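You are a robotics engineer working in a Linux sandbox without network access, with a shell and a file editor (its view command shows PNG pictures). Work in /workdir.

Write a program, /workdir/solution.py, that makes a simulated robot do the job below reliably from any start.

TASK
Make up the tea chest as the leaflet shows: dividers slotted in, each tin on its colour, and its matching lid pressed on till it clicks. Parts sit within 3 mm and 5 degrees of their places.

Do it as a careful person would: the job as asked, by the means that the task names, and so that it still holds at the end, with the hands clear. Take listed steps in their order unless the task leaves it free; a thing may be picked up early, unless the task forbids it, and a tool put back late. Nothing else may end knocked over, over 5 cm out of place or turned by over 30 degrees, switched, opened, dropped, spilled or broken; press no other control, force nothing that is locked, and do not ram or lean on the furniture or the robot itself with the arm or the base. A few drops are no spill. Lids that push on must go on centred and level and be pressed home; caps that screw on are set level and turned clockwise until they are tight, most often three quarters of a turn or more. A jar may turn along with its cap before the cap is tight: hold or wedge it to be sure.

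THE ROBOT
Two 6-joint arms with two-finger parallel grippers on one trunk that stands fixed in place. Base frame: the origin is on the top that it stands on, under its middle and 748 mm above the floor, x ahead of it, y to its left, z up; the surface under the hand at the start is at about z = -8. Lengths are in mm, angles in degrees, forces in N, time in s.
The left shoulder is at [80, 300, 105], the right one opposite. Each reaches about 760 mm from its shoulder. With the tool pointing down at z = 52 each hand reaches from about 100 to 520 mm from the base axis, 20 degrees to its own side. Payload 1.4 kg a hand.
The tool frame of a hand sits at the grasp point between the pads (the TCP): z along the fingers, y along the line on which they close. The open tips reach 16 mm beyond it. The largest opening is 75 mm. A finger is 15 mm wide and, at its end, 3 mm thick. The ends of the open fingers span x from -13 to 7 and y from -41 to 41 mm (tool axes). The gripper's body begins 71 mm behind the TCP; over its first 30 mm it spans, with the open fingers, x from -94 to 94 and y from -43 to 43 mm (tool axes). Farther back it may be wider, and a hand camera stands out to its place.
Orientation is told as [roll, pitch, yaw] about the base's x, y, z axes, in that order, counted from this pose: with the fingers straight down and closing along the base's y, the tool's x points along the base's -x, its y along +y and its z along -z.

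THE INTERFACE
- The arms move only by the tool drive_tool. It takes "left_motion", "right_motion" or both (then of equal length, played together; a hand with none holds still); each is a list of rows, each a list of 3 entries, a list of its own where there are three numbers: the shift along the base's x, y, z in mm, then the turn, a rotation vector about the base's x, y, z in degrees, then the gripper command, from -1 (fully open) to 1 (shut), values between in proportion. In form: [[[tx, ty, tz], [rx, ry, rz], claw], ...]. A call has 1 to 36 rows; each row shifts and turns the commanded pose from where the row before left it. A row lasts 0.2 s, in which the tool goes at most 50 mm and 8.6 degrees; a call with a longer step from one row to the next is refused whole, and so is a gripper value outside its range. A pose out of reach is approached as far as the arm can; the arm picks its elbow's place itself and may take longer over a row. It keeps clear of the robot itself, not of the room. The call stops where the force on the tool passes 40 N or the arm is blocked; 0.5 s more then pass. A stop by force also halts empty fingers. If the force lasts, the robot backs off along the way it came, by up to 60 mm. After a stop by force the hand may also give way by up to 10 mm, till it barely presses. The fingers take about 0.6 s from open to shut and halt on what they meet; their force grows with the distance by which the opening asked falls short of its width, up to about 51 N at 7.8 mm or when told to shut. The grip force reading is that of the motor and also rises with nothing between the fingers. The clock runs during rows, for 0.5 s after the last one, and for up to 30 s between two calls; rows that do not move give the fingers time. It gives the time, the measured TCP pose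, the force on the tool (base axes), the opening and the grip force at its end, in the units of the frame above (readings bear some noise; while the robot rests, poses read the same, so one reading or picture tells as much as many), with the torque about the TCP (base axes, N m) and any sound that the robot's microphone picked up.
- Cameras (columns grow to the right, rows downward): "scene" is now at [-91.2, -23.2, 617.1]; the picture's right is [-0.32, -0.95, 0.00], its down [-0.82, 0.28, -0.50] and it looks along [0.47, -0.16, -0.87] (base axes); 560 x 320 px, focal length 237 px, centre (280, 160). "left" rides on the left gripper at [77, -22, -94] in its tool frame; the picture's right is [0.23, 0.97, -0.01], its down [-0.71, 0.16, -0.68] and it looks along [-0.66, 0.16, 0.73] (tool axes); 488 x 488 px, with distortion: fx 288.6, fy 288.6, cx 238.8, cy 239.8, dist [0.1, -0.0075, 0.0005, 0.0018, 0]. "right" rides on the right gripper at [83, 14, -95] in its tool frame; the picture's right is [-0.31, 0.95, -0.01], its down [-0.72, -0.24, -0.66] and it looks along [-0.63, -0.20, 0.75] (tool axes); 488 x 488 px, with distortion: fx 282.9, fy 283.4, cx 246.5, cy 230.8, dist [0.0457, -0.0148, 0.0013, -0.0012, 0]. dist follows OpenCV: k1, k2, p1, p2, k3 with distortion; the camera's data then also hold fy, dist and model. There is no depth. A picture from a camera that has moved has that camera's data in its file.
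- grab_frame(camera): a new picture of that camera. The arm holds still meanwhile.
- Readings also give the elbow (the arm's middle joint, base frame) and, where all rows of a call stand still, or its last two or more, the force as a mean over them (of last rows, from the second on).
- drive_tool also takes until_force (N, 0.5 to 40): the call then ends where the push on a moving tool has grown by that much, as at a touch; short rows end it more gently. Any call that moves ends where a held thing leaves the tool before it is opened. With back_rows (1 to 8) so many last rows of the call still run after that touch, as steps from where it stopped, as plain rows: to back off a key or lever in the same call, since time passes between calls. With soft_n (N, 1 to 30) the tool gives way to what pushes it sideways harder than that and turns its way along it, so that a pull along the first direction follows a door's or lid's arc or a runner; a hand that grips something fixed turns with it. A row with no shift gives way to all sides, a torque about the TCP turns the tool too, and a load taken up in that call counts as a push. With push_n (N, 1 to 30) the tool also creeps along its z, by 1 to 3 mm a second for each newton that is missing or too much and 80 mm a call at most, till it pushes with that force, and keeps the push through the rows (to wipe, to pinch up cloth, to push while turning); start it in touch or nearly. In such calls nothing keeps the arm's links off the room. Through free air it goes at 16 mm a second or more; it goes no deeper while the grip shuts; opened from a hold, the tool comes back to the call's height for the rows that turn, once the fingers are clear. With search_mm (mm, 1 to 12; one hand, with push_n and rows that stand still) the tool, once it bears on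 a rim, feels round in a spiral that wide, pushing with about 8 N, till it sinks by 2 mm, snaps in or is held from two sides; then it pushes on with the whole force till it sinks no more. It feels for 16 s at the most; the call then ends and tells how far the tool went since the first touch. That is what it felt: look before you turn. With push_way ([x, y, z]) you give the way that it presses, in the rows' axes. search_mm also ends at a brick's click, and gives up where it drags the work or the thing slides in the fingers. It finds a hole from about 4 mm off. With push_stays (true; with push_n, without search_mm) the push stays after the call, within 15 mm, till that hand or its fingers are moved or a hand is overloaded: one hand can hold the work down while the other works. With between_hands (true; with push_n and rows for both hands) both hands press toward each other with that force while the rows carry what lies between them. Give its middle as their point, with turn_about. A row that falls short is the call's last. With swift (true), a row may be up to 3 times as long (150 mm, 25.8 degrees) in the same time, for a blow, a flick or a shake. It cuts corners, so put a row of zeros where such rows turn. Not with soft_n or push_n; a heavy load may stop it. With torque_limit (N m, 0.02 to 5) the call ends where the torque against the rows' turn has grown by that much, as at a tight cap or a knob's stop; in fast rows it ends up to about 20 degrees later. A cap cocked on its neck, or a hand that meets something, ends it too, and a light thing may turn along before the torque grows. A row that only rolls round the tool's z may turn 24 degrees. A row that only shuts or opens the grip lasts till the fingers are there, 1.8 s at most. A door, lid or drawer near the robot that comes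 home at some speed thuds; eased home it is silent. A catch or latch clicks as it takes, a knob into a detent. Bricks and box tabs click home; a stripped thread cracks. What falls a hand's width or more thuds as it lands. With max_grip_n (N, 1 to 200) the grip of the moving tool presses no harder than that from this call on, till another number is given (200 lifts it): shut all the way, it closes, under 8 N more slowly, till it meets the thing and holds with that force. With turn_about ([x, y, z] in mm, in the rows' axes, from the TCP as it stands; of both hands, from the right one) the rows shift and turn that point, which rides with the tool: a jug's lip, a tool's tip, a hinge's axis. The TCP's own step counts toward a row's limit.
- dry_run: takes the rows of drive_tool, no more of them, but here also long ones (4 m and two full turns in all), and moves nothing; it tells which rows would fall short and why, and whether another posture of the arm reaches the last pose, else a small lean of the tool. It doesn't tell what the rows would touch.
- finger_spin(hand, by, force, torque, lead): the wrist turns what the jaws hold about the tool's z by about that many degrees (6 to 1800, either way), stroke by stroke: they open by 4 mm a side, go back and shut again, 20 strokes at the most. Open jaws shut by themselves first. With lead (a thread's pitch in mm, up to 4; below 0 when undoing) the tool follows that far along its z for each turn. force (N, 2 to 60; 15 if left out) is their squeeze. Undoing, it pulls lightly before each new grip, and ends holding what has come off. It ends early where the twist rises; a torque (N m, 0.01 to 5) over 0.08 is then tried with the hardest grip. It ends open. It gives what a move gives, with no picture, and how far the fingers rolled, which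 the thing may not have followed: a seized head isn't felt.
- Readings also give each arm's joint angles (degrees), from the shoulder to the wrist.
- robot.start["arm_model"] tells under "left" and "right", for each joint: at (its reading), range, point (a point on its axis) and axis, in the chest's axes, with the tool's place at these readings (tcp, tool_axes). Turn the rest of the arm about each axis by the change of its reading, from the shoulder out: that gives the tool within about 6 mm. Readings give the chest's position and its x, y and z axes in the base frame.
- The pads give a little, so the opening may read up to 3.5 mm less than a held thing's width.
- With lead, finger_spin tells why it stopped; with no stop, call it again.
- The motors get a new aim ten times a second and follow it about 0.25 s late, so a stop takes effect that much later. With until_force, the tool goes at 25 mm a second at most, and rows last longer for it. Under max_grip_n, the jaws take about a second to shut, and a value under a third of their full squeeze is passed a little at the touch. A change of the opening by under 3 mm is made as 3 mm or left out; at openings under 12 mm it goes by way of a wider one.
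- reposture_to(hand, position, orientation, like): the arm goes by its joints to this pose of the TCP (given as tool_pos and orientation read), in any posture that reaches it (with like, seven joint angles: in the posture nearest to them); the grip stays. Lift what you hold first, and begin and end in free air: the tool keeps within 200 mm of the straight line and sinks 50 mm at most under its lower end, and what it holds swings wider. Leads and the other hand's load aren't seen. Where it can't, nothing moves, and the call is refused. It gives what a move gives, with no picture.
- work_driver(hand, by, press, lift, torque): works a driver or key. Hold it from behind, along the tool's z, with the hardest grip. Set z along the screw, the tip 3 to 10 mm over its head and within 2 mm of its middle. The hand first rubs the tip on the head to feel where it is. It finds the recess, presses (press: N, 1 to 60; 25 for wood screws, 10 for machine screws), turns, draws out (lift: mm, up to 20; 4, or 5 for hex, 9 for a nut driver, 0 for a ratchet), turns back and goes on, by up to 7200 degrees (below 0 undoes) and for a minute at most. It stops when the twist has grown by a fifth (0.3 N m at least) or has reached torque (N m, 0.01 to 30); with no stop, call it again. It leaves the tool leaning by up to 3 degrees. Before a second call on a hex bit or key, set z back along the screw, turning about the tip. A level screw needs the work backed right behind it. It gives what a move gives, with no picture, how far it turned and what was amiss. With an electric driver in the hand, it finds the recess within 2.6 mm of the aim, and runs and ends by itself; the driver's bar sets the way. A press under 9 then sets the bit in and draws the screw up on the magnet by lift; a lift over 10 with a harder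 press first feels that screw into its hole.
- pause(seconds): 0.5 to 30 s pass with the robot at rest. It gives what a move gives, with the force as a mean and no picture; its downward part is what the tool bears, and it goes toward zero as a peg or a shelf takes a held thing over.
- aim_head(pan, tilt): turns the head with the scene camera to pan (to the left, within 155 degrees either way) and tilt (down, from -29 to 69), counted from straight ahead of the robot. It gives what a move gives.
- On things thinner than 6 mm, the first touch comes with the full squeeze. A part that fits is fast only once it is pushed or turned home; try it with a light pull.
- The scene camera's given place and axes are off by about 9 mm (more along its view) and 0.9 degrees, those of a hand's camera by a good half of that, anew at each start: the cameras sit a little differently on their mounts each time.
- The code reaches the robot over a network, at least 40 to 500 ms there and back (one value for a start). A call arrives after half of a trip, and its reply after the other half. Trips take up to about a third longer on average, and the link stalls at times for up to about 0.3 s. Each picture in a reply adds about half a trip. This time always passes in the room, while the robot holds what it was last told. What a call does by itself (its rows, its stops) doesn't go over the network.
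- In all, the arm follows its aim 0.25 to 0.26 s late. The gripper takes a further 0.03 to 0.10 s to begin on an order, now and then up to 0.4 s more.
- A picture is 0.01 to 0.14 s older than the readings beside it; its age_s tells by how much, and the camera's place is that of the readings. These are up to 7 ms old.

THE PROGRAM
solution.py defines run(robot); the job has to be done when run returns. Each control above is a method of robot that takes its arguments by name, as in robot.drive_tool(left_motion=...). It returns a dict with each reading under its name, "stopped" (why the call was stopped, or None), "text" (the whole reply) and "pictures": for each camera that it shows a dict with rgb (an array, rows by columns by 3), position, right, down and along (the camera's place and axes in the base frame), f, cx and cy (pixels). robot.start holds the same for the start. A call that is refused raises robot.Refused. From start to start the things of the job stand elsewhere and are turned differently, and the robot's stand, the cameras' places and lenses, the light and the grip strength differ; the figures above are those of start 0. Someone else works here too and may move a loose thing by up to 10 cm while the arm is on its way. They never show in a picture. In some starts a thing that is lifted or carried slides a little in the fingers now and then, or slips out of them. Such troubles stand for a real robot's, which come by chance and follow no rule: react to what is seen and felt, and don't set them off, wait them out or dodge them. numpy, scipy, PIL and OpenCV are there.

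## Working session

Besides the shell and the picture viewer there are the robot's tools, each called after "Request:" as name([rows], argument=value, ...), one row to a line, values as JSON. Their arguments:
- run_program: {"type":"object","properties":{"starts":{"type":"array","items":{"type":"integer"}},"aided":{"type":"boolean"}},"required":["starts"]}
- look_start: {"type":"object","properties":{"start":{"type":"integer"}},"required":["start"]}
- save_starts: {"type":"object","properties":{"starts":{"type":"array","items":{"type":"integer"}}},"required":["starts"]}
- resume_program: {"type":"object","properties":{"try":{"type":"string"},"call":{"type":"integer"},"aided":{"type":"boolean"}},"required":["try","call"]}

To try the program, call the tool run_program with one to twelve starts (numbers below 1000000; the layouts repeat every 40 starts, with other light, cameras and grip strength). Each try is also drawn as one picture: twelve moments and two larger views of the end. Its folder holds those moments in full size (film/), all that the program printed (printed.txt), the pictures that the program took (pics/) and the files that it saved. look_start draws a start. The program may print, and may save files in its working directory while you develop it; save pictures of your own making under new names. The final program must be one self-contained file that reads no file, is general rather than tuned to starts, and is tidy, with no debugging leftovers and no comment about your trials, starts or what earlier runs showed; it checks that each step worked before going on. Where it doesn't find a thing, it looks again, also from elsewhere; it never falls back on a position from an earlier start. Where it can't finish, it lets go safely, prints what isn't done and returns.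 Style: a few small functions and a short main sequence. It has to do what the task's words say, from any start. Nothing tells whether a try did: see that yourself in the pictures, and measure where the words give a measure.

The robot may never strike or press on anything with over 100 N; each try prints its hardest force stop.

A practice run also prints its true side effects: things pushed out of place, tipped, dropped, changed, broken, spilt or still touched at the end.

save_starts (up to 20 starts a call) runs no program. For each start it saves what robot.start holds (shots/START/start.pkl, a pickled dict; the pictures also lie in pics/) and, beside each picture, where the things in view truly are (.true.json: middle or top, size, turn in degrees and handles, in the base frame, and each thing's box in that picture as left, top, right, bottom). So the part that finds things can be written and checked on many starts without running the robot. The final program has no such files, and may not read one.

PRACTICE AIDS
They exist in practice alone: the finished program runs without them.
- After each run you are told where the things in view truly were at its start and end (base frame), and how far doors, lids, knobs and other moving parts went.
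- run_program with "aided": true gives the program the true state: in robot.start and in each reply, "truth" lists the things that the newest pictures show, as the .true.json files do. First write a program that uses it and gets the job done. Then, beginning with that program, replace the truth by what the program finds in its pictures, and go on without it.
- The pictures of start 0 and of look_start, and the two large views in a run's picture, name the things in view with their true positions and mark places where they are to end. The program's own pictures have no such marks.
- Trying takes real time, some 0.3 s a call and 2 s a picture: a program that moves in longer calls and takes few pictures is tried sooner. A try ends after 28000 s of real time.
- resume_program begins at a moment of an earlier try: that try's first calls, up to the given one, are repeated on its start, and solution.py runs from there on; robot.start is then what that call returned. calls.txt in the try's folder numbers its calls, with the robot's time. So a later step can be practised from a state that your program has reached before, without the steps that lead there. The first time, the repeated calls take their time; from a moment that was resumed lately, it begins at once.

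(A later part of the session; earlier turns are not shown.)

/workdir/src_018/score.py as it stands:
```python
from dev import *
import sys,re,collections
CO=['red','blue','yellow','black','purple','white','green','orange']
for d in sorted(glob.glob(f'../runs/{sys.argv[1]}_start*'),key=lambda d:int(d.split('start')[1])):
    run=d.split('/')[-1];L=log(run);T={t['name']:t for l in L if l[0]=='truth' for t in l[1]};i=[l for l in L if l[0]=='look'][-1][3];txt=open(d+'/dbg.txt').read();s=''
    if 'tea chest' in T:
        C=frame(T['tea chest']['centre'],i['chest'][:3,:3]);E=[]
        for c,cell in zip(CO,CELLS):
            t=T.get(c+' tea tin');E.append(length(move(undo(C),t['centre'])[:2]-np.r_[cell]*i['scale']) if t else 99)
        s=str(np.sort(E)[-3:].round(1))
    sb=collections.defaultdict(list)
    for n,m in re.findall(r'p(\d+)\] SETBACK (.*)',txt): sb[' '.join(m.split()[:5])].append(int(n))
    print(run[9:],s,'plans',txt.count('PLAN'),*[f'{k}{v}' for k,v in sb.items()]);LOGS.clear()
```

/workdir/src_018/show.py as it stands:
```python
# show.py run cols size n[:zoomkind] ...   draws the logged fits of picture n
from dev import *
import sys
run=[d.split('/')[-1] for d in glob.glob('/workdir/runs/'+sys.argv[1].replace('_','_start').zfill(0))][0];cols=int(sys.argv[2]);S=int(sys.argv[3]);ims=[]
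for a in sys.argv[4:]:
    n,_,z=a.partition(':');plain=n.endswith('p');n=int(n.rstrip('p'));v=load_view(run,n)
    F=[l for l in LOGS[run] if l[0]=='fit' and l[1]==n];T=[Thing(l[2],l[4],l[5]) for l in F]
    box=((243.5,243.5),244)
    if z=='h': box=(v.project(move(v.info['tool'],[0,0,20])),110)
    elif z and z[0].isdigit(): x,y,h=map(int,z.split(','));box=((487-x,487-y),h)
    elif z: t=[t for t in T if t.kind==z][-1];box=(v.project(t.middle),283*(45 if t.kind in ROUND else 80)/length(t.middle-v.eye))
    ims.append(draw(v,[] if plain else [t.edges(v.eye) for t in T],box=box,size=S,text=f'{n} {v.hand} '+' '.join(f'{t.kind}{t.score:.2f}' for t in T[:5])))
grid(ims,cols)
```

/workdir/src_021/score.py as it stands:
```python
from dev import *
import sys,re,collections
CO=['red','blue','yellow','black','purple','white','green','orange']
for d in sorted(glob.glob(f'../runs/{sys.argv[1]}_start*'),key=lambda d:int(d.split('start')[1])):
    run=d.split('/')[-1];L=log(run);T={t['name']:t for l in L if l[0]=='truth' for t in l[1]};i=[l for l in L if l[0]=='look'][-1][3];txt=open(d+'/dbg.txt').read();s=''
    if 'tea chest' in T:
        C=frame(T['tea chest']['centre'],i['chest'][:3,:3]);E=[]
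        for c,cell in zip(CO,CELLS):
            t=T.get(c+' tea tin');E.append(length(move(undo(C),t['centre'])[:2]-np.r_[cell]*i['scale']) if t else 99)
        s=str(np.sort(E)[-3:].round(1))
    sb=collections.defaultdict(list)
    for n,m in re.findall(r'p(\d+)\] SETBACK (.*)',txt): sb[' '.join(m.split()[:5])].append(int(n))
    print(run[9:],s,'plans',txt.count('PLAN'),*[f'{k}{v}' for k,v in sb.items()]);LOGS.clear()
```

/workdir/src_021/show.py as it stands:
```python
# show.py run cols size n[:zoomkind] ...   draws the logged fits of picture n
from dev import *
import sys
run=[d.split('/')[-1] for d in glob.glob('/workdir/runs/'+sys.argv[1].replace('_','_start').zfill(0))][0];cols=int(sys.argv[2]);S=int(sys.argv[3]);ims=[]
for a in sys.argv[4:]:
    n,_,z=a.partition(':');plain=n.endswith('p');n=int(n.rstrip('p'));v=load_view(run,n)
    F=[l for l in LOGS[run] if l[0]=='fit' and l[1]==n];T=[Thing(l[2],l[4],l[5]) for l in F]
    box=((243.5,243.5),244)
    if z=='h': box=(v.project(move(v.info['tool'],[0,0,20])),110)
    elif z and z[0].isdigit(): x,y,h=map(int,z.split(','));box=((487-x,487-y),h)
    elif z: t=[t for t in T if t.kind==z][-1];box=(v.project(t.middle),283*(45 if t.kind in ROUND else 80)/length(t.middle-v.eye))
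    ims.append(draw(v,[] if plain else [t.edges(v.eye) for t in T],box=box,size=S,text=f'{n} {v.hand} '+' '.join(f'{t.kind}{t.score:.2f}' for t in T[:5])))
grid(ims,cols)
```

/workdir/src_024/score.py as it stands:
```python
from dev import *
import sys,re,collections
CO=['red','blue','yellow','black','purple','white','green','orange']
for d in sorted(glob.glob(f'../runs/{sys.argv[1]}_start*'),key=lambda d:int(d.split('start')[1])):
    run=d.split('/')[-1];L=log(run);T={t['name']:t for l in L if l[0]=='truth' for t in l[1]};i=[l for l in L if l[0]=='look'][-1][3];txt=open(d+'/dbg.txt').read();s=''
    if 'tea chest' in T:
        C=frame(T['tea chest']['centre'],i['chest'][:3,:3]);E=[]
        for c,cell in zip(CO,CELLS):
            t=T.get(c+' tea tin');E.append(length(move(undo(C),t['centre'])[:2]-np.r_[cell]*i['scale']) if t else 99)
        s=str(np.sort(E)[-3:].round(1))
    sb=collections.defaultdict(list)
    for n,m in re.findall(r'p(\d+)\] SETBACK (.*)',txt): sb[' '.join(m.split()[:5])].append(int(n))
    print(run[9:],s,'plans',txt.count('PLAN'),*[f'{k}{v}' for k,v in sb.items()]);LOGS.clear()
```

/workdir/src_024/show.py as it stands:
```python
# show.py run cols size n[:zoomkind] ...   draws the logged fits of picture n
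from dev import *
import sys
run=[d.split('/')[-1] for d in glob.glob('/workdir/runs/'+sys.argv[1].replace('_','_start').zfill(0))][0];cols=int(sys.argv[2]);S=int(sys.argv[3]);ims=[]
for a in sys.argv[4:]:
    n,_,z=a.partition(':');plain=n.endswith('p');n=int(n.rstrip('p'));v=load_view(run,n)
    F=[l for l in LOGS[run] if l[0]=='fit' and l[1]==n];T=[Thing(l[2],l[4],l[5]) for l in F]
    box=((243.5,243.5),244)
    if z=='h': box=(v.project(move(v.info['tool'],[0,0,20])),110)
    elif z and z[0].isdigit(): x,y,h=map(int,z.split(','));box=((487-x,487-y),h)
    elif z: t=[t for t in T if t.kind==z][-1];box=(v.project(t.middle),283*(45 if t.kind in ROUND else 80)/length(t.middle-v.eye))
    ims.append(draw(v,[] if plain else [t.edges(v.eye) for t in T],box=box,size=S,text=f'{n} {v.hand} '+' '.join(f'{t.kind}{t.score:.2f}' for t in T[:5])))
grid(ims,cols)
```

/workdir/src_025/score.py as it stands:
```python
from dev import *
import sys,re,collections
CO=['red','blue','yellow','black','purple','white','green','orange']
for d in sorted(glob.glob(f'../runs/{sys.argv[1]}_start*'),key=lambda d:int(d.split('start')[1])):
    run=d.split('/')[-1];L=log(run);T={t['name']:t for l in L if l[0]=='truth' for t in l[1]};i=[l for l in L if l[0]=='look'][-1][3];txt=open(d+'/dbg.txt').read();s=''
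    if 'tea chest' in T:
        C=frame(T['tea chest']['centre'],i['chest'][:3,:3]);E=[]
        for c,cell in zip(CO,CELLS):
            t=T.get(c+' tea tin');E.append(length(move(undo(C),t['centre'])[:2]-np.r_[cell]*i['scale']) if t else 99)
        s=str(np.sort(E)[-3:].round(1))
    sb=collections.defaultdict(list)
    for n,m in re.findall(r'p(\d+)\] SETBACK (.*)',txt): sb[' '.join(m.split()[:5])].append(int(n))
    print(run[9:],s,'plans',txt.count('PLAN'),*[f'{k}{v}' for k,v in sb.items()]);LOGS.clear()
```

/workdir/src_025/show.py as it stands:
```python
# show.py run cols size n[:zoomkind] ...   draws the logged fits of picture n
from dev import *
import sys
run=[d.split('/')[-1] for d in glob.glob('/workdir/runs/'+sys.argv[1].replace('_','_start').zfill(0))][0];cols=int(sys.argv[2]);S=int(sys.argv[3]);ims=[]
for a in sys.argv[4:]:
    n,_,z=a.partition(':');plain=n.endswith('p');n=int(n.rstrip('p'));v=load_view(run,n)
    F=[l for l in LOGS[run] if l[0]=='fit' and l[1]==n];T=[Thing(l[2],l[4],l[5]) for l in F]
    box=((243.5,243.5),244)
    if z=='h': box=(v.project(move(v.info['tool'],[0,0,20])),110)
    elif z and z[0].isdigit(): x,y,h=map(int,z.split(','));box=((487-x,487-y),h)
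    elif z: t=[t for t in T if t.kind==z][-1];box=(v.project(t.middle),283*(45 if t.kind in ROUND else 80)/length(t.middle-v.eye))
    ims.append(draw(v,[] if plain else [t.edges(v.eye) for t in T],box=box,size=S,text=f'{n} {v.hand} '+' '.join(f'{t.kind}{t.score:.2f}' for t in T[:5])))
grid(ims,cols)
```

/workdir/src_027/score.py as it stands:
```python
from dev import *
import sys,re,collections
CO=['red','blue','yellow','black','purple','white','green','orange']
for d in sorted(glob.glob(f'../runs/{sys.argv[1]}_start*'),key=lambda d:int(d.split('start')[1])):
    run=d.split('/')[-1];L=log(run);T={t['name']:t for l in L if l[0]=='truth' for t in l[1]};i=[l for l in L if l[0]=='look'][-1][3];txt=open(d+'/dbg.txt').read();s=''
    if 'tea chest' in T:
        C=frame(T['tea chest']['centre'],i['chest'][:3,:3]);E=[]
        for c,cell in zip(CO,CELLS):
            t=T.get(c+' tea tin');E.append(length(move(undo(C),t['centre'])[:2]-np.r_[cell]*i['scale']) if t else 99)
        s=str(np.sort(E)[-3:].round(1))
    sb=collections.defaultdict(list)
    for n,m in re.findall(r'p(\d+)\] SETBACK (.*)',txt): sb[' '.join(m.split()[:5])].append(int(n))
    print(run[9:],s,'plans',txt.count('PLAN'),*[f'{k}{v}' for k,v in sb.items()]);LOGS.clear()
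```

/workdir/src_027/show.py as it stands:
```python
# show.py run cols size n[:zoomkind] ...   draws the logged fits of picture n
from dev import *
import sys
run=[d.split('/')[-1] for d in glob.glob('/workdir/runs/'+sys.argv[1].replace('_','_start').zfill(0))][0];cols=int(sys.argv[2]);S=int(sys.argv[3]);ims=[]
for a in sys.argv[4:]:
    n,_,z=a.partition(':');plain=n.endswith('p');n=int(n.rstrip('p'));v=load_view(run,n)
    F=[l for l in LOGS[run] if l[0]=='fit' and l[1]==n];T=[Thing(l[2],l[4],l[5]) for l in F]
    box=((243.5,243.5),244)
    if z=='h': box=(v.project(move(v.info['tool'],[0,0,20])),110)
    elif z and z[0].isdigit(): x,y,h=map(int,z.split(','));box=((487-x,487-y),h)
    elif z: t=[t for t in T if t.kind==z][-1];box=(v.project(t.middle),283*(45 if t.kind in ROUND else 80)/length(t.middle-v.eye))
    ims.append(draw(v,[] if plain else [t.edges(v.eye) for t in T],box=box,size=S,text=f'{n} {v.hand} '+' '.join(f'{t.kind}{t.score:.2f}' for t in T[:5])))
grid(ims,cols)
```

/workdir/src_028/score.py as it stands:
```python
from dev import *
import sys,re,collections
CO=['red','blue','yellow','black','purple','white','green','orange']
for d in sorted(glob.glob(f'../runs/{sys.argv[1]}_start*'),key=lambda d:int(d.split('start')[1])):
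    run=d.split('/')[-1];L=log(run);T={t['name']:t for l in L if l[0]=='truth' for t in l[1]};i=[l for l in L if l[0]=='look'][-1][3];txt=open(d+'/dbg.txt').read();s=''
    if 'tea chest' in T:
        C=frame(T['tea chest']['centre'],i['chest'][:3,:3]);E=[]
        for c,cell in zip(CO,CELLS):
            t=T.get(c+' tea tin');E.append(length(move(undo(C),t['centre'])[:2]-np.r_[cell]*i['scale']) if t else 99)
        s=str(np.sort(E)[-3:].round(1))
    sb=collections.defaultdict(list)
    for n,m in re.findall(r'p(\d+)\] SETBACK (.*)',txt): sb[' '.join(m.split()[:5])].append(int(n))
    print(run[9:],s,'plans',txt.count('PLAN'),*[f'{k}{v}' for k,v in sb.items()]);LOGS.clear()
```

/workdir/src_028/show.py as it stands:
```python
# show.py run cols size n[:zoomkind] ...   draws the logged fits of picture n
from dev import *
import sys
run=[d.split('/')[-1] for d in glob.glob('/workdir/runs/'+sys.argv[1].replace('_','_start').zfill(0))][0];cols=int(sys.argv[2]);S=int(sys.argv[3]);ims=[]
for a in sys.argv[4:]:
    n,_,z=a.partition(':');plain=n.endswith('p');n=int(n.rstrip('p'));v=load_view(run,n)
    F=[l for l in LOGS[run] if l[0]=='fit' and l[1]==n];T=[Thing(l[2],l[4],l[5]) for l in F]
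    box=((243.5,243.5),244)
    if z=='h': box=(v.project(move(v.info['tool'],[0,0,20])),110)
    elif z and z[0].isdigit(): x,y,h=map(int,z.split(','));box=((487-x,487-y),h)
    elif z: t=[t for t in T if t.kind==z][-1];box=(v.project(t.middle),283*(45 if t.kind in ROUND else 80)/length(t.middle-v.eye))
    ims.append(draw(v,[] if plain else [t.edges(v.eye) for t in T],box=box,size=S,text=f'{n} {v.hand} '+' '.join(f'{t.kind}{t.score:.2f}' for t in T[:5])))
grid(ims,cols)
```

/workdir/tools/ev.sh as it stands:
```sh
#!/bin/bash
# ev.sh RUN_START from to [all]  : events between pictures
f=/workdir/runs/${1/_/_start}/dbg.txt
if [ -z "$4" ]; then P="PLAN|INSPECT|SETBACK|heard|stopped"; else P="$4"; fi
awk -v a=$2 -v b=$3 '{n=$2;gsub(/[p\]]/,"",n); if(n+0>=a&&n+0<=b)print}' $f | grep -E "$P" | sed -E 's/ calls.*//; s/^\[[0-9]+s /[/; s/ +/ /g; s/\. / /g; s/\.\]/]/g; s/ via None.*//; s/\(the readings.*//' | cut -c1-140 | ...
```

Request:
run_program(starts=[101,102,103,104,105,106,107,108,110,112,114,119], aided=false)

```text
start 101: the program ran to its end; ended at 1894 s after 1048 calls; force stops 0; side effects: none; picture: runs/029_start101/film.png
truly, at the start (base frame, mm): long divider middle [349.0, -203.0, 21.0], turned 121.0 degrees; short divider middle [235.0, -106.0, 21.0], turned 121.0 degrees; short divider middle [307.0, -228.0, 21.0], turned 121.0 degrees; short divider middle [380.0, -350.0, 21.0], turned 121.0 degrees; black tea tin middle [326.0, 79.0, 31.0], turned 21.0 degrees; yellow tea tin middle [290.0, -41.0, 31.0], turned 36.0 degrees; blue tea tin middle [343.0, -20.0, 31.0], turned 81.0 degrees; red tea tin middle [95.0, -60.0, 12.0], turned 127.0 degrees; orange tea tin middle [351.0, 209.0, 31.0], turned 153.0 degrees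; green tea tin middle [179.0, 173.0, 20.0], turned -11.0 degrees; white tea tin middle [172.0, -2.0, 31.0], turned 53.0 degrees; purple tea tin middle [269.0, 224.0, 20.0], turned 156.0 degrees; black tin lid middle [714.0, -493.0, -3.0], turned -28.0 degrees; yellow tin lid middle [501.0, -412.0, 8.0], turned -39.0 degrees; blue tin lid middle [487.0, -597.0, -3.0], turned -147.0 degrees; red tin lid middle [569.0, -312.0, 8.0], turned 2.0 degrees
truly, at the end (base frame, mm): long divider middle [452.0, -142.0, 27.0], turned -59.0 degrees; short divider middle [421.0, -92.0, 27.0], turned 30.0 degrees; short divider middle [452.0, -142.0, 27.0], turned -150.0 degrees; short divider middle [482.0, -192.0, 27.0], turned -150.0 degrees; black tea tin middle [432.0, -52.0, 37.0], turned -38.0 degrees; yellow tea tin middle [463.0, -102.0, 37.0], turned -28.0 degrees; blue tea tin middle [490.0, -152.0, 37.0], turned 19.0 degrees; red tea tin middle [521.0, -203.0, 37.0], turned -62.0 degrees; orange tea tin middle [381.0, -81.0, 37.0], turned 170.0 degrees; green tea tin middle [411.0, -131.0, 37.0], turned -101.0 degrees; white tea tin middle [440.0, -183.0, 37.0], turned -29.0 degrees; purple tea tin middle [472.0, -232.0, 37.0], turned 73.0 degrees; black tin lid middle [668.0, -484.0, -3.0], turned -31.0 degrees; yellow tin lid middle [463.0, -102.0, 64.0], turned -3.0 degrees; blue tin lid middle [490.0, -152.0, 64.0], turned -84.0 degrees; red tin lid middle [521.0, -203.0, 64.0], turned 8.0 degrees
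Not done: black lid
calls 1048 pics 215 real 2376 cpu 130 clock 1893.9 setbacks 8

start 102: the program ran to its end; ended at 2452 s after 1389 calls; force stops 0; side effects: none; picture: runs/029_start102/film.png
truly, at the start (base frame, mm): long divider middle [298.0, -141.0, 21.0], turned 104.0 degrees; short divider middle [220.0, -21.0, 21.0], turned 104.0 degrees; short divider middle [253.0, -152.0, 21.0], turned 104.0 degrees; short divider middle [286.0, -284.0, 21.0], turned 104.0 degrees; black tea tin middle [186.0, -53.0, 30.0], turned 18.0 degrees; yellow tea tin middle [312.0, 283.0, 20.0], turned 115.0 degrees; blue tea tin middle [327.0, 215.0, 30.0], turned -127.0 degrees; red tea tin middle [122.0, 77.0, 24.0], turned 85.0 degrees; orange tea tin middle [398.0, 85.0, 30.0], turned 4.0 degrees; green tea tin middle [187.0, 98.0, 30.0], turned 53.0 degrees; white tea tin middle [234.0, 181.0, 30.0], turned 89.0 degrees; purple tea tin middle [309.0, 61.0, 30.0], turned -111.0 degrees; black tin lid middle [401.0, -403.0, 8.0], turned 45.0 degrees; yellow tin lid middle [530.0, -308.0, 8.0], turned 112.0 degrees; blue tin lid middle [361.0, -602.0, -2.0], turned -9.0 degrees; red tin lid middle [478.0, -332.0, 8.0], turned -53.0 degrees
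truly, at the end (base frame, mm): long divider middle [407.0, -114.0, 27.0], turned 104.0 degrees; short divider middle [393.0, -59.0, 27.0], turned -166.0 degrees; short divider middle [408.0, -114.0, 27.0], turned 14.0 degrees; short divider middle [421.0, -168.0, 27.0], turned -166.0 degrees; black tea tin middle [415.0, -24.0, 36.0], turned -74.0 degrees; yellow tea tin middle [428.0, -80.0, 36.0], turned 103.0 degrees; blue tea tin middle [442.0, -133.0, 36.0], turned 79.0 degrees; red tea tin middle [457.0, -188.0, 36.0], turned -26.0 degrees; orange tea tin middle [360.0, -38.0, 36.0], turned 13.0 degrees; green tea tin middle [374.0, -93.0, 36.0], turned 47.0 degrees; white tea tin middle [387.0, -148.0, 36.0], turned 84.0 degrees; purple tea tin middle [401.0, -203.0, 36.0], turned -112.0 degrees; black tin lid middle [415.0, -24.0, 62.0], turned 97.0 degrees; yellow tin lid middle [428.0, -80.0, 62.0], turned 150.0 degrees; blue tin lid middle [442.0, -133.0, 62.0], turned 56.0 degrees; red tin lid middle [457.0, -188.0, 62.0], turned -22.0 degrees
The chest is made up.
calls 1389 pics 264 real 3087 cpu 336 clock 2452.0 setbacks 8

start 103: the program ran to its end; ended at 1959 s after 1173 calls; force stops 0; side effects: none; picture: runs/029_start103/film.png
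truly, at the start (base frame, mm): long divider middle [295.0, 54.0, 29.0], turned 87.0 degrees; short divider middle [254.0, 195.0, 29.0], turned 87.0 degrees; short divider middle [247.0, 56.0, 29.0], turned -118.0 degrees; short divider middle [218.0, -64.0, 29.0], turned 69.0 degrees; black tea tin middle [305.0, 257.0, 38.0], turned -146.0 degrees; yellow tea tin middle [562.0, 353.0, 20.0], turned 90.0 degrees; blue tea tin middle [423.0, 210.0, 38.0], turned -15.0 degrees; red tea tin middle [371.0, 453.0, 28.0], turned -123.0 degrees; orange tea tin middle [270.0, 327.0, 38.0], turned -65.0 degrees; green tea tin middle [163.0, 178.0, 20.0], turned 88.0 degrees; white tea tin middle [354.0, 316.0, 38.0], turned 14.0 degrees; purple tea tin middle [474.0, 447.0, 28.0], turned -146.0 degrees; black tin lid middle [336.0, -117.0, 16.0], turned 75.0 degrees; yellow tin lid middle [233.0, -300.0, 16.0], turned 51.0 degrees; blue tin lid middle [385.0, -332.0, 13.0], turned 167.0 degrees; red tin lid middle [381.0, -210.0, 16.0], turned -17.0 degrees
truly, at the end (base frame, mm): long divider middle [411.0, 49.0, 34.0], turned 87.0 degrees; short divider middle [414.0, 106.0, 34.0], turned 177.0 degrees; short divider middle [411.0, 48.0, 34.0], turned -2.0 degrees; short divider middle [408.0, -9.0, 34.0], turned -3.0 degrees; black tea tin middle [445.0, 134.0, 44.0], turned -178.0 degrees; yellow tea tin middle [442.0, 76.0, 44.0], turned -95.0 degrees; blue tea tin middle [438.0, 19.0, 44.0], turned -47.0 degrees; red tea tin middle [436.0, -40.0, 44.0], turned 170.0 degrees; orange tea tin middle [386.0, 137.0, 44.0], turned -110.0 degrees; green tea tin middle [383.0, 79.0, 44.0], turned -51.0 degrees; white tea tin middle [381.0, 21.0, 44.0], turned -43.0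 degrees; purple tea tin middle [377.0, -37.0, 44.0], turned 147.0 degrees; black tin lid middle [445.0, 134.0, 71.0], turned 105.0 degrees; yellow tin lid middle [442.0, 76.0, 71.0], turned 163.0 degrees; blue tin lid middle [438.0, 19.0, 71.0], turned -74.0 degrees; red tin lid middle [436.0, -40.0, 71.0], turned 0.0 degrees
The chest is made up.
calls 1173 pics 224 real 2383 cpu 140 clock 1959.4 setbacks 1

start 104: the program ran to its end; ended at 2291 s after 1046 calls; force stops 0; side effects: none; picture: runs/029_start104/film.png
truly, at the start (base frame, mm): long divider middle [276.0, 48.0, 20.0], turned 94.0 degrees; short divider middle [220.0, 180.0, 20.0], turned 94.0 degrees; short divider middle [230.0, 45.0, 20.0], turned -112.0 degrees; short divider middle [252.0, -84.0, 20.0], turned 93.0 degrees; black tea tin middle [429.0, 279.0, 29.0], turned 5.0 degrees; yellow tea tin middle [378.0, 465.0, 19.0], turned -31.0 degrees; blue tea tin middle [245.0, 370.0, 29.0], turned -177.0 degrees; red tea tin middle [379.0, 265.0, 29.0], turned 103.0 degrees; orange tea tin middle [248.0, 288.0, 29.0], turned -88.0 degrees; green tea tin middle [132.0, 426.0, 19.0], turned 14.0 degrees; white tea tin middle [277.0, 197.0, 29.0], turned -91.0 degrees; purple tea tin middle [511.0, 388.0, 11.0], turned 94.0 degrees; black tin lid middle [306.0, -415.0, -3.0], turned 111.0 degrees; yellow tin lid middle [385.0, -171.0, 8.0], turned -171.0 degrees; blue tin lid middle [498.0, -383.0, -3.0], turned 161.0 degrees; red tin lid middle [461.0, -153.0, 8.0], turned 152.0 degrees
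truly, at the end (base frame, mm): long divider middle [388.0, 57.0, 26.0], turned 94.0 degrees; short divider middle [384.0, 113.0, 26.0], turned -176.0 degrees; short divider middle [388.0, 57.0, 26.0], turned 4.0 degrees; short divider middle [392.0, 1.0, 26.0], turned -176.0 degrees; black tea tin middle [410.0, 143.0, 35.0], turned -25.0 degrees; yellow tea tin middle [412.0, 86.0, 35.0], turned -52.0 degrees; blue tea tin middle [418.0, 31.0, 35.0], turned -160.0 degrees; orange tea tin middle [354.0, 139.0, 35.0], turned -119.0 degrees; green tea tin middle [358.0, 84.0, 35.0], turned -144.0 degrees; white tea tin middle [363.0, 26.0, 35.0], turned -136.0 degrees; purple tea tin middle [366.0, -28.0, 35.0], turned 92.0 degrees; black tin lid middle [410.0, 143.0, 61.0], turned -136.0 degrees; yellow tin lid middle [412.0, 86.0, 61.0], turned -152.0 degrees; blue tin lid middle [418.0, 31.0, 61.0], turned -145.0 degrees; red tin lid middle [422.0, -25.0, 61.0], turned 172.0 degrees; orange tin lid middle [354.0, 139.0, 61.0], turned -37.0 degrees
The chest is made up.
calls 1046 pics 226 real 2676 cpu 164 clock 2290.5 setbacks 4

start 105: the program ran to its end; ended at 2254 s after 1055 calls; force stops 0; side effects: none; picture: runs/029_start105/film.png
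truly, at the start (base frame, mm): long divider middle [319.0, 101.0, 22.0], turned 75.0 degrees; short divider middle [308.0, 251.0, 22.0], turned 75.0 degrees; short divider middle [286.0, 115.0, 22.0], turned 74.0 degrees; short divider middle [235.0, -24.0, 22.0], turned 75.0 degrees; black tea tin middle [560.0, 304.0, 32.0], turned 149.0 degrees; yellow tea tin middle [276.0, 293.0, 32.0], turned -98.0 degrees; blue tea tin middle [582.0, 358.0, 32.0], turned 9.0 degrees; red tea tin middle [379.0, 363.0, 32.0], turned 94.0 degrees; orange tea tin middle [460.0, 413.0, 32.0], turned -7.0 degrees; green tea tin middle [292.0, 352.0, 32.0], turned 166.0 degrees; white tea tin middle [473.0, 223.0, 32.0], turned 19.0 degrees; purple tea tin middle [585.0, 483.0, 13.0], turned -20.0 degrees; black tin lid middle [350.0, -310.0, 7.0], turned 141.0 degrees; yellow tin lid middle [180.0, -153.0, 9.0], turned -14.0 degrees; blue tin lid middle [319.0, -120.0, 9.0], turned -123.0 degrees; red tin lid middle [213.0, -219.0, 9.0], turned -151.0 degrees
truly, at the end (base frame, mm): long divider middle [434.0, 71.0, 28.0], turned -105.0 degrees; short divider middle [449.0, 128.0, 28.0], turned -15.0 degrees; short divider middle [433.0, 71.0, 28.0], turned 165.0 degrees; short divider middle [418.0, 14.0, 28.0], turned 166.0 degrees; black tea tin middle [486.0, 149.0, 38.0], turned 92.0 degrees; yellow tea tin middle [470.0, 92.0, 38.0], turned -143.0 degrees; blue tea tin middle [455.0, 35.0, 38.0], turned -67.0 degrees; red tea tin middle [440.0, -22.0, 38.0], turned 28.0 degrees; orange tea tin middle [429.0, 163.0, 38.0], turned -83.0 degrees; green tea tin middle [413.0, 107.0, 38.0], turned 98.0 degrees; white tea tin middle [398.0, 49.0, 38.0], turned -30.0 degrees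; purple tea tin middle [383.0, -7.0, 38.0], turned -67.0 degrees; black tin lid middle [486.0, 149.0, 65.0], turned 5.0 degrees; yellow tin lid middle [470.0, 92.0, 65.0], turned 36.0 degrees; blue tin lid middle [455.0, 35.0, 65.0], turned -107.0 degrees; red tin lid middle [440.0, -22.0, 65.0], turned -127.0 degrees
The chest is made up.
calls 1055 pics 221 real 2741 cpu 150 clock 2253.8 setbacks 1

start 106: the program ran to its end; ended at 1635 s after 1023 calls; force stops 0; side effects: none; picture: runs/029_start106/film.png
truly, at the start (base frame, mm): long divider middle [280.0, -104.0, 22.0], turned 103.0 degrees; short divider middle [215.0, 25.0, 22.0], turned 105.0 degrees; short divider middle [251.0, -111.0, 22.0], turned 105.0 degrees; short divider middle [269.0, -236.0, 22.0], turned 106.0 degrees; black tea tin middle [375.0, 308.0, 31.0], turned -35.0 degrees; yellow tea tin middle [344.0, 233.0, 31.0], turned 10.0 degrees; blue tea tin middle [407.0, 98.0, 31.0], turned 114.0 degrees; red tea tin middle [251.0, 160.0, 31.0], turned 157.0 degrees; orange tea tin middle [145.0, 131.0, 31.0], turned -105.0 degrees; green tea tin middle [196.0, -40.0, 31.0], turned 63.0 degrees; white tea tin middle [201.0, 199.0, 31.0], turned -43.0 degrees; purple tea tin middle [272.0, 74.0, 31.0], turned -142.0 degrees; black tin lid middle [559.0, -272.0, 8.0], turned 35.0 degrees; yellow tin lid middle [318.0, -340.0, 8.0], turned 116.0 degrees; blue tin lid middle [431.0, -552.0, -2.0], turned 56.0 degrees; red tin lid middle [340.0, -448.0, 8.0], turned -135.0 degrees
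truly, at the end (base frame, mm): long divider middle [411.0, -69.0, 27.0], turned -75.0 degrees; short divider middle [397.0, -13.0, 27.0], turned 15.0 degrees; short divider middle [412.0, -69.0, 27.0], turned 14.0 degrees; short divider middle [426.0, -125.0, 27.0], turned 14.0 degrees; black tea tin middle [419.0, 24.0, 37.0], turned -57.0 degrees; yellow tea tin middle [434.0, -33.0, 37.0], turned 3.0 degrees; blue tea tin middle [448.0, -90.0, 37.0], turned 126.0 degrees; red tea tin middle [463.0, -146.0, 37.0], turned 156.0 degrees; orange tea tin middle [362.0, 8.0, 37.0], turned -75.0 degrees; green tea tin middle [376.0, -48.0, 37.0], turned 89.0 degrees; white tea tin middle [391.0, -105.0, 37.0], turned -50.0 degrees; purple tea tin middle [407.0, -161.0, 37.0], turned -141.0 degrees; black tin lid middle [419.0, 24.0, 64.0], turned 41.0 degrees; yellow tin lid middle [434.0, -33.0, 64.0], turned 155.0 degrees; blue tin lid middle [448.0, -90.0, 64.0], turned 120.0 degrees; red tin lid middle [463.0, -146.0, 64.0], turned 159.0 degrees
The chest is made up.
calls 1023 pics 213 real 2154 cpu 146 clock 1634.9 setbacks 0

start 107: the program ran to its end; ended at 1721 s after 974 calls; force stops 0; side effects: none; picture: runs/029_start107/film.png
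truly, at the start (base frame, mm): long divider middle [357.0, -213.0, 25.0], turned 102.0 degrees; short divider middle [256.0, -77.0, 25.0], turned 104.0 degrees; short divider middle [291.0, -215.0, 25.0], turned 104.0 degrees; short divider middle [327.0, -353.0, 25.0], turned 104.0 degrees; black tea tin middle [463.0, 175.0, 35.0], turned -172.0 degrees; yellow tea tin middle [223.0, -102.0, 35.0], turned 139.0 degrees; blue tea tin middle [304.0, 78.0, 35.0], turned -148.0 degrees; red tea tin middle [428.0, 61.0, 35.0], turned -110.0 degrees; orange tea tin middle [243.0, -188.0, 35.0], turned -50.0 degrees; green tea tin middle [163.0, 173.0, 24.0], turned 92.0 degrees; white tea tin middle [184.0, 38.0, 35.0], turned 49.0 degrees; purple tea tin middle [270.0, 170.0, 35.0], turned 174.0 degrees; black tin lid middle [354.0, -618.0, 7.0], turned 79.0 degrees; yellow tin lid middle [402.0, -417.0, 12.0], turned -91.0 degrees; blue tin lid middle [561.0, -621.0, 1.0], turned -128.0 degrees; red tin lid middle [569.0, -334.0, 12.0], turned -77.0 degrees
truly, at the end (base frame, mm): long divider middle [454.0, -173.0, 31.0], turned -76.0 degrees; short divider middle [440.0, -116.0, 31.0], turned 14.0 degrees; short divider middle [455.0, -173.0, 31.0], turned 14.0 degrees; short divider middle [469.0, -230.0, 31.0], turned -166.0 degrees; black tea tin middle [462.0, -80.0, 41.0], turned -171.0 degrees; yellow tea tin middle [476.0, -138.0, 41.0], turned -131.0 degrees; blue tea tin middle [491.0, -194.0, 41.0], turned 179.0 degrees; red tea tin middle [504.0, -252.0, 41.0], turned -179.0 degrees; orange tea tin middle [404.0, -95.0, 41.0], turned -27.0 degrees; green tea tin middle [419.0, -152.0, 41.0], turned 87.0 degrees; white tea tin middle [433.0,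 -209.0, 41.0], turned 8.0 degrees; purple tea tin middle [448.0, -265.0, 41.0], turned 84.0 degrees; black tin lid middle [462.0, -80.0, 68.0], turned 166.0 degrees; yellow tin lid middle [476.0, -138.0, 68.0], turned -52.0 degrees; blue tin lid middle [491.0, -194.0, 68.0], turned -91.0 degrees; red tin lid middle [504.0, -252.0, 68.0], turned -77.0 degrees
The chest is made up.
calls 974 pics 216 real 2252 cpu 144 clock 1720.5 setbacks 2

start 108: the program ran to its end; ended at 1984 s after 1082 calls; force stops 0; side effects: none; picture: runs/029_start108/film.png
truly, at the start (base frame, mm): long divider middle [301.0, 49.0, 29.0], turned 80.0 degrees; short divider middle [277.0, 192.0, 29.0], turned 80.0 degrees; short divider middle [255.0, 57.0, 29.0], turned 80.0 degrees; short divider middle [232.0, -79.0, 29.0], turned 80.0 degrees; black tea tin middle [372.0, 217.0, 38.0], turned -18.0 degrees; yellow tea tin middle [463.0, 178.0, 38.0], turned -33.0 degrees; blue tea tin middle [489.0, 279.0, 38.0], turned -56.0 degrees; red tea tin middle [570.0, 345.0, 38.0], turned -5.0 degrees; orange tea tin middle [239.0, 162.0, 38.0], turned -51.0 degrees; green tea tin middle [257.0, 330.0, 38.0], turned 151.0 degrees; white tea tin middle [422.0, 361.0, 38.0], turned 134.0 degrees; purple tea tin middle [412.0, 440.0, 28.0], turned -81.0 degrees; black tin lid middle [247.0, -352.0, 5.0], turned 144.0 degrees; yellow tin lid middle [303.0, -280.0, 16.0], turned 4.0 degrees; blue tin lid middle [201.0, -181.0, 16.0], turned 138.0 degrees; red tin lid middle [474.0, -292.0, 13.0], turned 14.0 degrees
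truly, at the end (base frame, mm): long divider middle [415.0, 30.0, 34.0], turned 80.0 degrees; short divider middle [425.0, 86.0, 34.0], turned 171.0 degrees; short divider middle [415.0, 30.0, 34.0], turned 171.0 degrees; short divider middle [406.0, -26.0, 34.0], turned 171.0 degrees; black tea tin middle [457.0, 110.0, 44.0], turned -81.0 degrees; yellow tea tin middle [448.0, 54.0, 44.0], turned -46.0 degrees; blue tea tin middle [439.0, -4.0, 44.0], turned -104.0 degrees; red tea tin middle [429.0, -58.0, 44.0], turned -64.0 degrees; orange tea tin middle [401.0, 119.0, 44.0], turned -69.0 degrees; green tea tin middle [391.0, 63.0, 44.0], turned 89.0 degrees; white tea tin middle [383.0, 6.0, 44.0], turned 126.0 degrees; purple tea tin middle [373.0, -50.0, 44.0], turned 19.0 degrees; black tin lid middle [457.0, 110.0, 70.0], turned -89.0 degrees; yellow tin lid middle [448.0, 54.0, 70.0], turned 113.0 degrees; blue tin lid middle [439.0, -4.0, 70.0], turned 170.0 degrees; red tin lid middle [429.0, -58.0, 70.0], turned 59.0 degrees
The chest is made up.
calls 1082 pics 224 real 2458 cpu 132 clock 1984.3 setbacks 1

start 110: the program ran to its end; ended at 2047 s after 1054 calls; force stops 0; side effects: none; picture: runs/029_start110/film.png
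truly, at the start (base frame, mm): long divider middle [319.0, 239.0, 27.0], turned 78.0 degrees; short divider middle [300.0, 389.0, 27.0], turned 78.0 degrees; short divider middle [271.0, 249.0, 27.0], turned 78.0 degrees; short divider middle [242.0, 108.0, 27.0], turned 78.0 degrees; black tea tin middle [435.0, 560.0, 37.0], turned 171.0 degrees; yellow tea tin middle [407.0, 504.0, 37.0], turned -166.0 degrees; blue tea tin middle [529.0, 397.0, 37.0], turned -50.0 degrees; red tea tin middle [344.0, 594.0, 37.0], turned 95.0 degrees; orange tea tin middle [463.0, 392.0, 37.0], turned -24.0 degrees; green tea tin middle [556.0, 638.0, 18.0], turned 164.0 degrees; white tea tin middle [236.0, 473.0, 18.0], turned 83.0 degrees; purple tea tin middle [652.0, 483.0, 18.0], turned -100.0 degrees; black tin lid middle [204.0, 143.0, 14.0], turned -24.0 degrees; yellow tin lid middle [470.0, 10.0, 14.0], turned 136.0 degrees; blue tin lid middle [157.0, -144.0, 8.0], turned -159.0 degrees; red tin lid middle [443.0, -63.0, 14.0], turned -116.0 degrees
truly, at the end (base frame, mm): long divider middle [436.0, 215.0, 33.0], turned 78.0 degrees; short divider middle [449.0, 272.0, 33.0], turned -12.0 degrees; short divider middle [436.0, 215.0, 33.0], turned 168.0 degrees; short divider middle [425.0, 156.0, 33.0], turned 169.0 degrees; black tea tin middle [484.0, 296.0, 43.0], turned 164.0 degrees; yellow tea tin middle [471.0, 237.0, 43.0], turned 158.0 degrees; blue tea tin middle [459.0, 179.0, 43.0], turned -121.0 degrees; red tea tin middle [448.0, 122.0, 43.0], turned -8.0 degrees; orange tea tin middle [426.0, 307.0, 43.0], turned -5.0 degrees; green tea tin middle [414.0, 250.0, 43.0], turned -107.0 degrees; white tea tin middle [402.0, 191.0, 43.0], turned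 -165.0 degrees; purple tea tin middle [390.0, 133.0, 43.0], turned 45.0 degrees; black tin lid middle [484.0, 296.0, 70.0], turned -32.0 degrees; yellow tin lid middle [471.0, 237.0, 70.0], turned 158.0 degrees; blue tin lid middle [459.0, 179.0, 70.0], turned -92.0 degrees; red tin lid middle [448.0, 122.0, 70.0], turned -101.0 degrees
The chest is made up.
calls 1054 pics 227 real 2537 cpu 149 clock 2047.2 setbacks 2

start 112: the program ran to its end; ended at 2260 s after 1183 calls; force stops 0; side effects: none; picture: runs/029_start112/film.png
truly, at the start (base frame, mm): long divider middle [269.0, 120.0, 20.0], turned -91.0 degrees; short divider middle [207.0, 243.0, 20.0], turned 94.0 degrees; short divider middle [215.0, 105.0, 20.0], turned 94.0 degrees; short divider middle [224.0, -32.0, 20.0], turned -86.0 degrees; black tea tin middle [267.0, 265.0, 30.0], turned -50.0 degrees; yellow tea tin middle [236.0, 505.0, 19.0], turned 114.0 degrees; blue tea tin middle [159.0, 306.0, 30.0], turned 81.0 degrees; orange tea tin middle [253.0, 390.0, 30.0], turned 124.0 degrees; green tea tin middle [127.0, 492.0, 19.0], turned 64.0 degrees; white tea tin middle [396.0, 288.0, 30.0], turned -127.0 degrees; purple tea tin middle [455.0, 480.0, 30.0], turned -100.0 degrees; black tin lid middle [297.0, -293.0, -3.0], turned -138.0 degrees; yellow tin lid middle [226.0, -224.0, 7.0], turned 148.0 degrees; blue tin lid middle [307.0, -50.0, 7.0], turned -53.0 degrees; red tin lid middle [507.0, -155.0, 5.0], turned 47.0 degrees; orange tin lid middle [402.0, -320.0, -3.0], turned 72.0 degrees
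truly, at the end (base frame, mm): long divider middle [377.0, 116.0, 26.0], turned -86.0 degrees; short divider middle [373.0, 173.0, 26.0], turned -176.0 degrees; short divider middle [377.0, 116.0, 26.0], turned -176.0 degrees; short divider middle [381.0, 59.0, 26.0], turned 4.0 degrees; black tea tin middle [399.0, 204.0, 35.0], turned -75.0 degrees; yellow tea tin middle [404.0, 147.0, 35.0], turned 28.0 degrees; blue tea tin middle [408.0, 89.0, 35.0], turned 128.0 degrees; red tea tin middle [412.0, 32.0, 35.0], turned 27.0 degrees; orange tea tin middle [343.0, 199.0, 35.0], turned 64.0 degrees; green tea tin middle [347.0, 141.0, 35.0], turned -26.0 degrees; white tea tin middle [351.0, 86.0, 35.0], turned -173.0 degrees; purple tea tin middle [354.0, 29.0, 35.0], turned -166.0 degrees; black tin lid middle [399.0, 204.0, 62.0], turned -46.0 degrees; yellow tin lid middle [404.0, 147.0, 62.0], turned -168.0 degrees; blue tin lid middle [408.0, 89.0, 62.0], turned -34.0 degrees; red tin lid middle [412.0, 32.0, 62.0], turned 99.0 degrees
The chest is made up.
calls 1183 pics 257 real 2680 cpu 193 clock 2259.9 setbacks 1

start 114: the program ran to its end; ended at 2038 s after 999 calls; force stops 0; side effects: none; picture: runs/029_start114/film.png
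truly, at the start (base frame, mm): long divider middle [283.0, 5.0, 24.0], turned -91.0 degrees; short divider middle [217.0, 127.0, 24.0], turned 87.0 degrees; short divider middle [236.0, 6.0, 24.0], turned 89.0 degrees; short divider middle [234.0, -129.0, 24.0], turned -91.0 degrees; black tea tin middle [402.0, 324.0, 34.0], turned 1.0 degrees; yellow tea tin middle [338.0, 174.0, 34.0], turned 84.0 degrees; blue tea tin middle [241.0, 237.0, 34.0], turned 30.0 degrees; red tea tin middle [326.0, 420.0, 16.0], turned -160.0 degrees; orange tea tin middle [397.0, 242.0, 34.0], turned -111.0 degrees; white tea tin middle [155.0, 150.0, 16.0], turned -86.0 degrees; purple tea tin middle [422.0, 405.0, 24.0], turned 98.0 degrees; black tin lid middle [460.0, -216.0, 12.0], turned 70.0 degrees; yellow tin lid middle [312.0, -175.0, 12.0], turned -38.0 degrees; blue tin lid middle [397.0, -200.0, 12.0], turned 130.0 degrees; red tin lid middle [391.0, -299.0, 12.0], turned 155.0 degrees; orange tin lid middle [276.0, -300.0, 12.0], turned -174.0 degrees
truly, at the end (base frame, mm): long divider middle [395.0, 4.0, 30.0], turned -91.0 degrees; short divider middle [396.0, 60.0, 30.0], turned 179.0 degrees; short divider middle [396.0, 4.0, 30.0], turned -1.0 degrees; short divider middle [395.0, -52.0, 30.0], turned 179.0 degrees; black tea tin middle [424.0, 88.0, 39.0], turned -44.0 degrees; yellow tea tin middle [423.0, 33.0, 39.0], turned 63.0 degrees; blue tea tin middle [423.0, -25.0, 39.0], turned 6.0 degrees; red tea tin middle [423.0, -80.0, 39.0], turned 16.0 degrees; orange tea tin middle [368.0, 89.0, 39.0], turned -145.0 degrees; green tea tin middle [367.0, 33.0, 39.0], turned 51.0 degrees; white tea tin middle [367.0, -23.0, 39.0], turned 8.0 degrees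; purple tea tin middle [367.0, -79.0, 39.0], turned 43.0 degrees; black tin lid middle [424.0, 88.0, 65.0], turned 165.0 degrees; yellow tin lid middle [423.0, 33.0, 65.0], turned -30.0 degrees; blue tin lid middle [423.0, -25.0, 65.0], turned 160.0 degrees; red tin lid middle [423.0, -80.0, 65.0], turned 179.0 degrees
The chest is made up.
calls 999 pics 215 real 2450 cpu 135 clock 2038.0 setbacks 1

start 119: the program ran to its end; ended at 2076 s after 1049 calls; force stops 0; side effects: none; picture: runs/029_start119/film.png
truly, at the start (base frame, mm): long divider middle [293.0, 71.0, 30.0], turned 97.0 degrees; short divider middle [228.0, 205.0, 30.0], turned 97.0 degrees; short divider middle [245.0, 58.0, 30.0], turned 97.0 degrees; short divider middle [255.0, -58.0, 30.0], turned -36.0 degrees; black tea tin middle [413.0, 454.0, 39.0], turned -71.0 degrees; blue tea tin middle [197.0, 327.0, 39.0], turned -87.0 degrees; red tea tin middle [280.0, 218.0, 39.0], turned 122.0 degrees; orange tea tin middle [453.0, 274.0, 39.0], turned -11.0 degrees; green tea tin middle [191.0, 194.0, 39.0], turned -16.0 degrees; white tea tin middle [315.0, 270.0, 39.0], turned -4.0 degrees; purple tea tin middle [456.0, 463.0, 39.0], turned -111.0 degrees; black tin lid middle [429.0, -180.0, 17.0], turned -58.0 degrees; yellow tin lid middle [282.0, -254.0, 17.0], turned 177.0 degrees; blue tin lid middle [370.0, -181.0, 17.0], turned -25.0 degrees; red tin lid middle [400.0, -274.0, 17.0], turned -36.0 degrees; orange tin lid middle [515.0, -377.0, 6.0], turned -16.0 degrees
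truly, at the end (base frame, mm): long divider middle [409.0, 85.0, 35.0], turned 97.0 degrees; short divider middle [402.0, 143.0, 35.0], turned -173.0 degrees; short divider middle [408.0, 85.0, 35.0], turned -173.0 degrees; short divider middle [415.0, 27.0, 35.0], turned 7.0 degrees; black tea tin middle [426.0, 175.0, 45.0], turned -39.0 degrees; yellow tea tin middle [434.0, 117.0, 45.0], turned 161.0 degrees; blue tea tin middle [441.0, 60.0, 45.0], turned -173.0 degrees; red tea tin middle [448.0, 2.0, 45.0], turned 111.0 degrees; orange tea tin middle [370.0, 168.0, 45.0], turned -45.0 degrees; green tea tin middle [376.0, 110.0, 45.0], turned -39.0 degrees; white tea tin middle [384.0, 52.0, 45.0], turned -29.0 degrees; purple tea tin middle [390.0, -6.0, 45.0], turned -172.0 degrees; black tin lid middle [426.0, 175.0, 72.0], turned 57.0 degrees; yellow tin lid middle [434.0, 117.0, 72.0], turned -56.0 degrees; blue tin lid middle [441.0, 60.0, 72.0], turned 87.0 degrees; red tin lid middle [448.0, 2.0, 72.0], turned 53.0 degrees
The chest is made up.
calls 1049 pics 233 real 2528 cpu 174 clock 2076.3 setbacks 0
```

```bash
cd /workdir/src; export OMP_NUM_THREADS=1; python score.py 029; grep -E "black lid|SETBACK|draw" ../runs/029_start101/dbg.txt | grep -v STOCK | cut -c1-190 | tail -32
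```

```text
101  plans 26 no grip leads to the[159, 159, 159, 159, 208, 208, 208, 208]
102  plans 29 the fingers did not get[49] there is no room for[61, 71] it is no longer where[105, 110, 157] it has not been found[118, 126]
103  plans 26 it is no longer where[142]
104  plans 28 stopped in row 22 (left[63] there is no room for[69] the fingers did not get[71] it is no longer where[154]
105  plans 25 it is no longer where[94]
106  plans 20
107  plans 25 it is no longer where[70] stopped in row 8 (right[73]
108  plans 25 stopped in row 9 (left[85]
110  plans 29 it is no longer where[80, 94]
112  plans 26 it does not sit well[50]
114  plans 24 it is no longer where[64]
119  plans 24
[186s p20] scan right 21 20 + ['orange lid [ 654. -538.   -3.] ln0 s0.94', 'black lid [ 722. -495.   -3.] ln0 s0.92'] - []
[1331s p159] PLAN draw black lid [ 722. -495.   -3.] ln0 s0.92
[1350s p159] PLAN draw black lid [ 674. -481.   -3.] ln0 s0.92
[1362s p159] SETBACK no grip leads to the seat
[1368s p159] SETBACK no grip leads to the seat
[1374s p159] SETBACK no grip leads to the seat
[1380s p159] SETBACK no grip leads to the seat
[1512s p174] scan right 4 4 + ['black lid [ 689. -486.    1.] ln1 s0.90'] - ['black lid [ 626. -467.   -3.] ln0 s0.92']
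[1660s p194] PLAN draw orange lid [ 656. -538.    1.] ln1 s0.89
[1807s p208] PLAN draw black lid [ 686. -487.    1.] ln1 s0.88
[1828s p208] SETBACK no grip leads to the seat
[1834s p208] SETBACK no grip leads to the seat
[1839s p208] SETBACK no grip leads to the seat
[1844s p208] SETBACK no grip leads to the seat
```

```bash
cd /workdir/src; export OMP_NUM_THREADS=1; ../tools/ev.sh 029_102 46 160 "PLAN|SETBACK|STRAYS" ; echo; ../tools/ev.sh 029_104 58 80 "PLAN|SETBACK|STRAYS"; echo; ../tools/ev.sh 029_112 46 56 "PLAN|SETBACK|STRAYS"
```

```text
[p47] PLAN short divider short [213 -21 23] ln0 s0.69 right tilt 12 x -23
[p49] SETBACK the fingers did not get down beside it
[p49] PLAN short divider short [213 -20 23] ln1 s0.69 left tilt 22 x -23
[p61] SETBACK there is no room for the hand
[p61] PLAN short divider short [346 394 13] ln0 s0.65 left tilt 22 x -23
[p70] PLAN red tin red tin [108 78 24] ln6 s0.73 right tilt 6 x 0
[p71] SETBACK there is no room for the hand
[p71] PLAN red tin red tin [115 77 30] ln16 s0.73 right tilt 32 x 0
[p79] PLAN blue tin blue tin [320 218 33] ln1 s0.82 left tilt 6 x 0 via blue tin [ 93 -73 22] ln0 s0.82 0.7s
[p82] PLAN blue tin blue tin [ 91 -72 22] ln0 s0.68 right tilt 6 x 0
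[p89] PLAN yellow tin yellow tin [308 285 21] ln1 s0.72 left tilt 27 x 0
[p99] PLAN yellow tin yellow tin [425 -83 38] ln0 s0.78 right tilt 12 x 0
[p104] PLAN black tin black tin [179 -53 34] ln2 s0.73 right tilt 12 x 0
[p105] SETBACK it is no longer where it was
[p108] PLAN black tin black tin [180 -55 18] ln73 s0.69 m1.6 right tilt 52 x 0 via black tin [ 193 -623 22] ln0 s0.69 m1.6 2.0s
[p110] SETBACK it is no longer where it was
[p118] STRAYS black tin | [-35 -30 60] ln89 s0.48 n1 c5.6 | [-34 -90 50] ln92 s0.48 n1 c5.7 | [-34 -48 57] ln91 s0.48 n1 c3.3
[p118] SETBACK it has not been found
[p126] STRAYS black tin | [-20 -31 21] ln93 s0.52 n1 c5.4 | [-26 19 64] ln74 s0.51 n1 c7.0 | [-37 -85 56] ln87 s0.50 n1 c5.0
[p126] SETBACK it has not been found
[p128] PLAN black tin black tin [180 -50 22] ln72 s0.78 left tilt 45 x 0 via black tin [101 -59 22] ln0 s0.78 1.9s
[p131] PLAN black tin black tin [101 -62 22] ln0 s0.72 m1.1 right tilt 12 x 0
[p138] PLAN purple tin purple tin [301 61 30] ln1 s0.76 right tilt 12 x 0
[p147] PLAN white tin white tin [227 186 32] ln1 s0.68 right tilt 22 x 0
[p156] PLAN green tin green tin [182 102 26] ln0 s0.78 m1.0 right tilt 6 x 0
[p157] SETBACK it is no longer where it was
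[p157] PLAN green tin green tin [181 99 33] ln1 s0.76 right tilt 6 x 0

[p60] PLAN blue tin blue tin [246 373 33] ln0 s0.86 left tilt 12 x 0
[p63] SETBACK stopped in row 22 (left hand): the held thing left the tool; the commanded pose is now the measured one
[p68] PLAN blue tin blue tin [276 242 25] ln90 s0.66 left tilt -105 x 0 via blue tin [232 546 16] ln90 s0.66 1.9s
[p69] SETBACK there is no room for the hand
[p69] PLAN blue tin blue tin [274 242 25] ln90 s0.66 left tilt 122 x 0 via blue tin [232 546 16] ln90 s0.66 1.8s
[p71] SETBACK the fingers did not get down beside it
[p71] PLAN blue tin blue tin [276 241 26] ln90 s0.66 left tilt 122 x 0 via blue tin [232 546 16] ln90 s0.66 1.9s
[p74] PLAN blue tin blue tin [231 547 16] ln90 s0.83 left tilt -45 x 0

[p47] PLAN long divider long [272 120 22] ln0 s0.77 left tilt 0 x -28
[p50] SETBACK it does not sit well in the fingers
[p50] PLAN long divider long [103 57 12] ln0 s0.77 left tilt 6 x -28
```

```bash
cd /workdir/src; export OMP_NUM_THREADS=1; grep calib ../runs/029_start102/dbg.txt | tail -1 | cut -c1-260; python show.py 029_102 4 320 48 49 51 52 83 84 105 108 109 110 157 158
```

```text
[107s p14] calib scale 0.9889 [ 402.5  -114.4    10.09] 14 rms [0.58 0.42 0.5  0.15 0.12 0.1 ] [ 0.52  0.01  0.11 -0.67  2.68 -2.89] [-0.85 -0.01  0.01  3.4  -2.91  3.52]
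```

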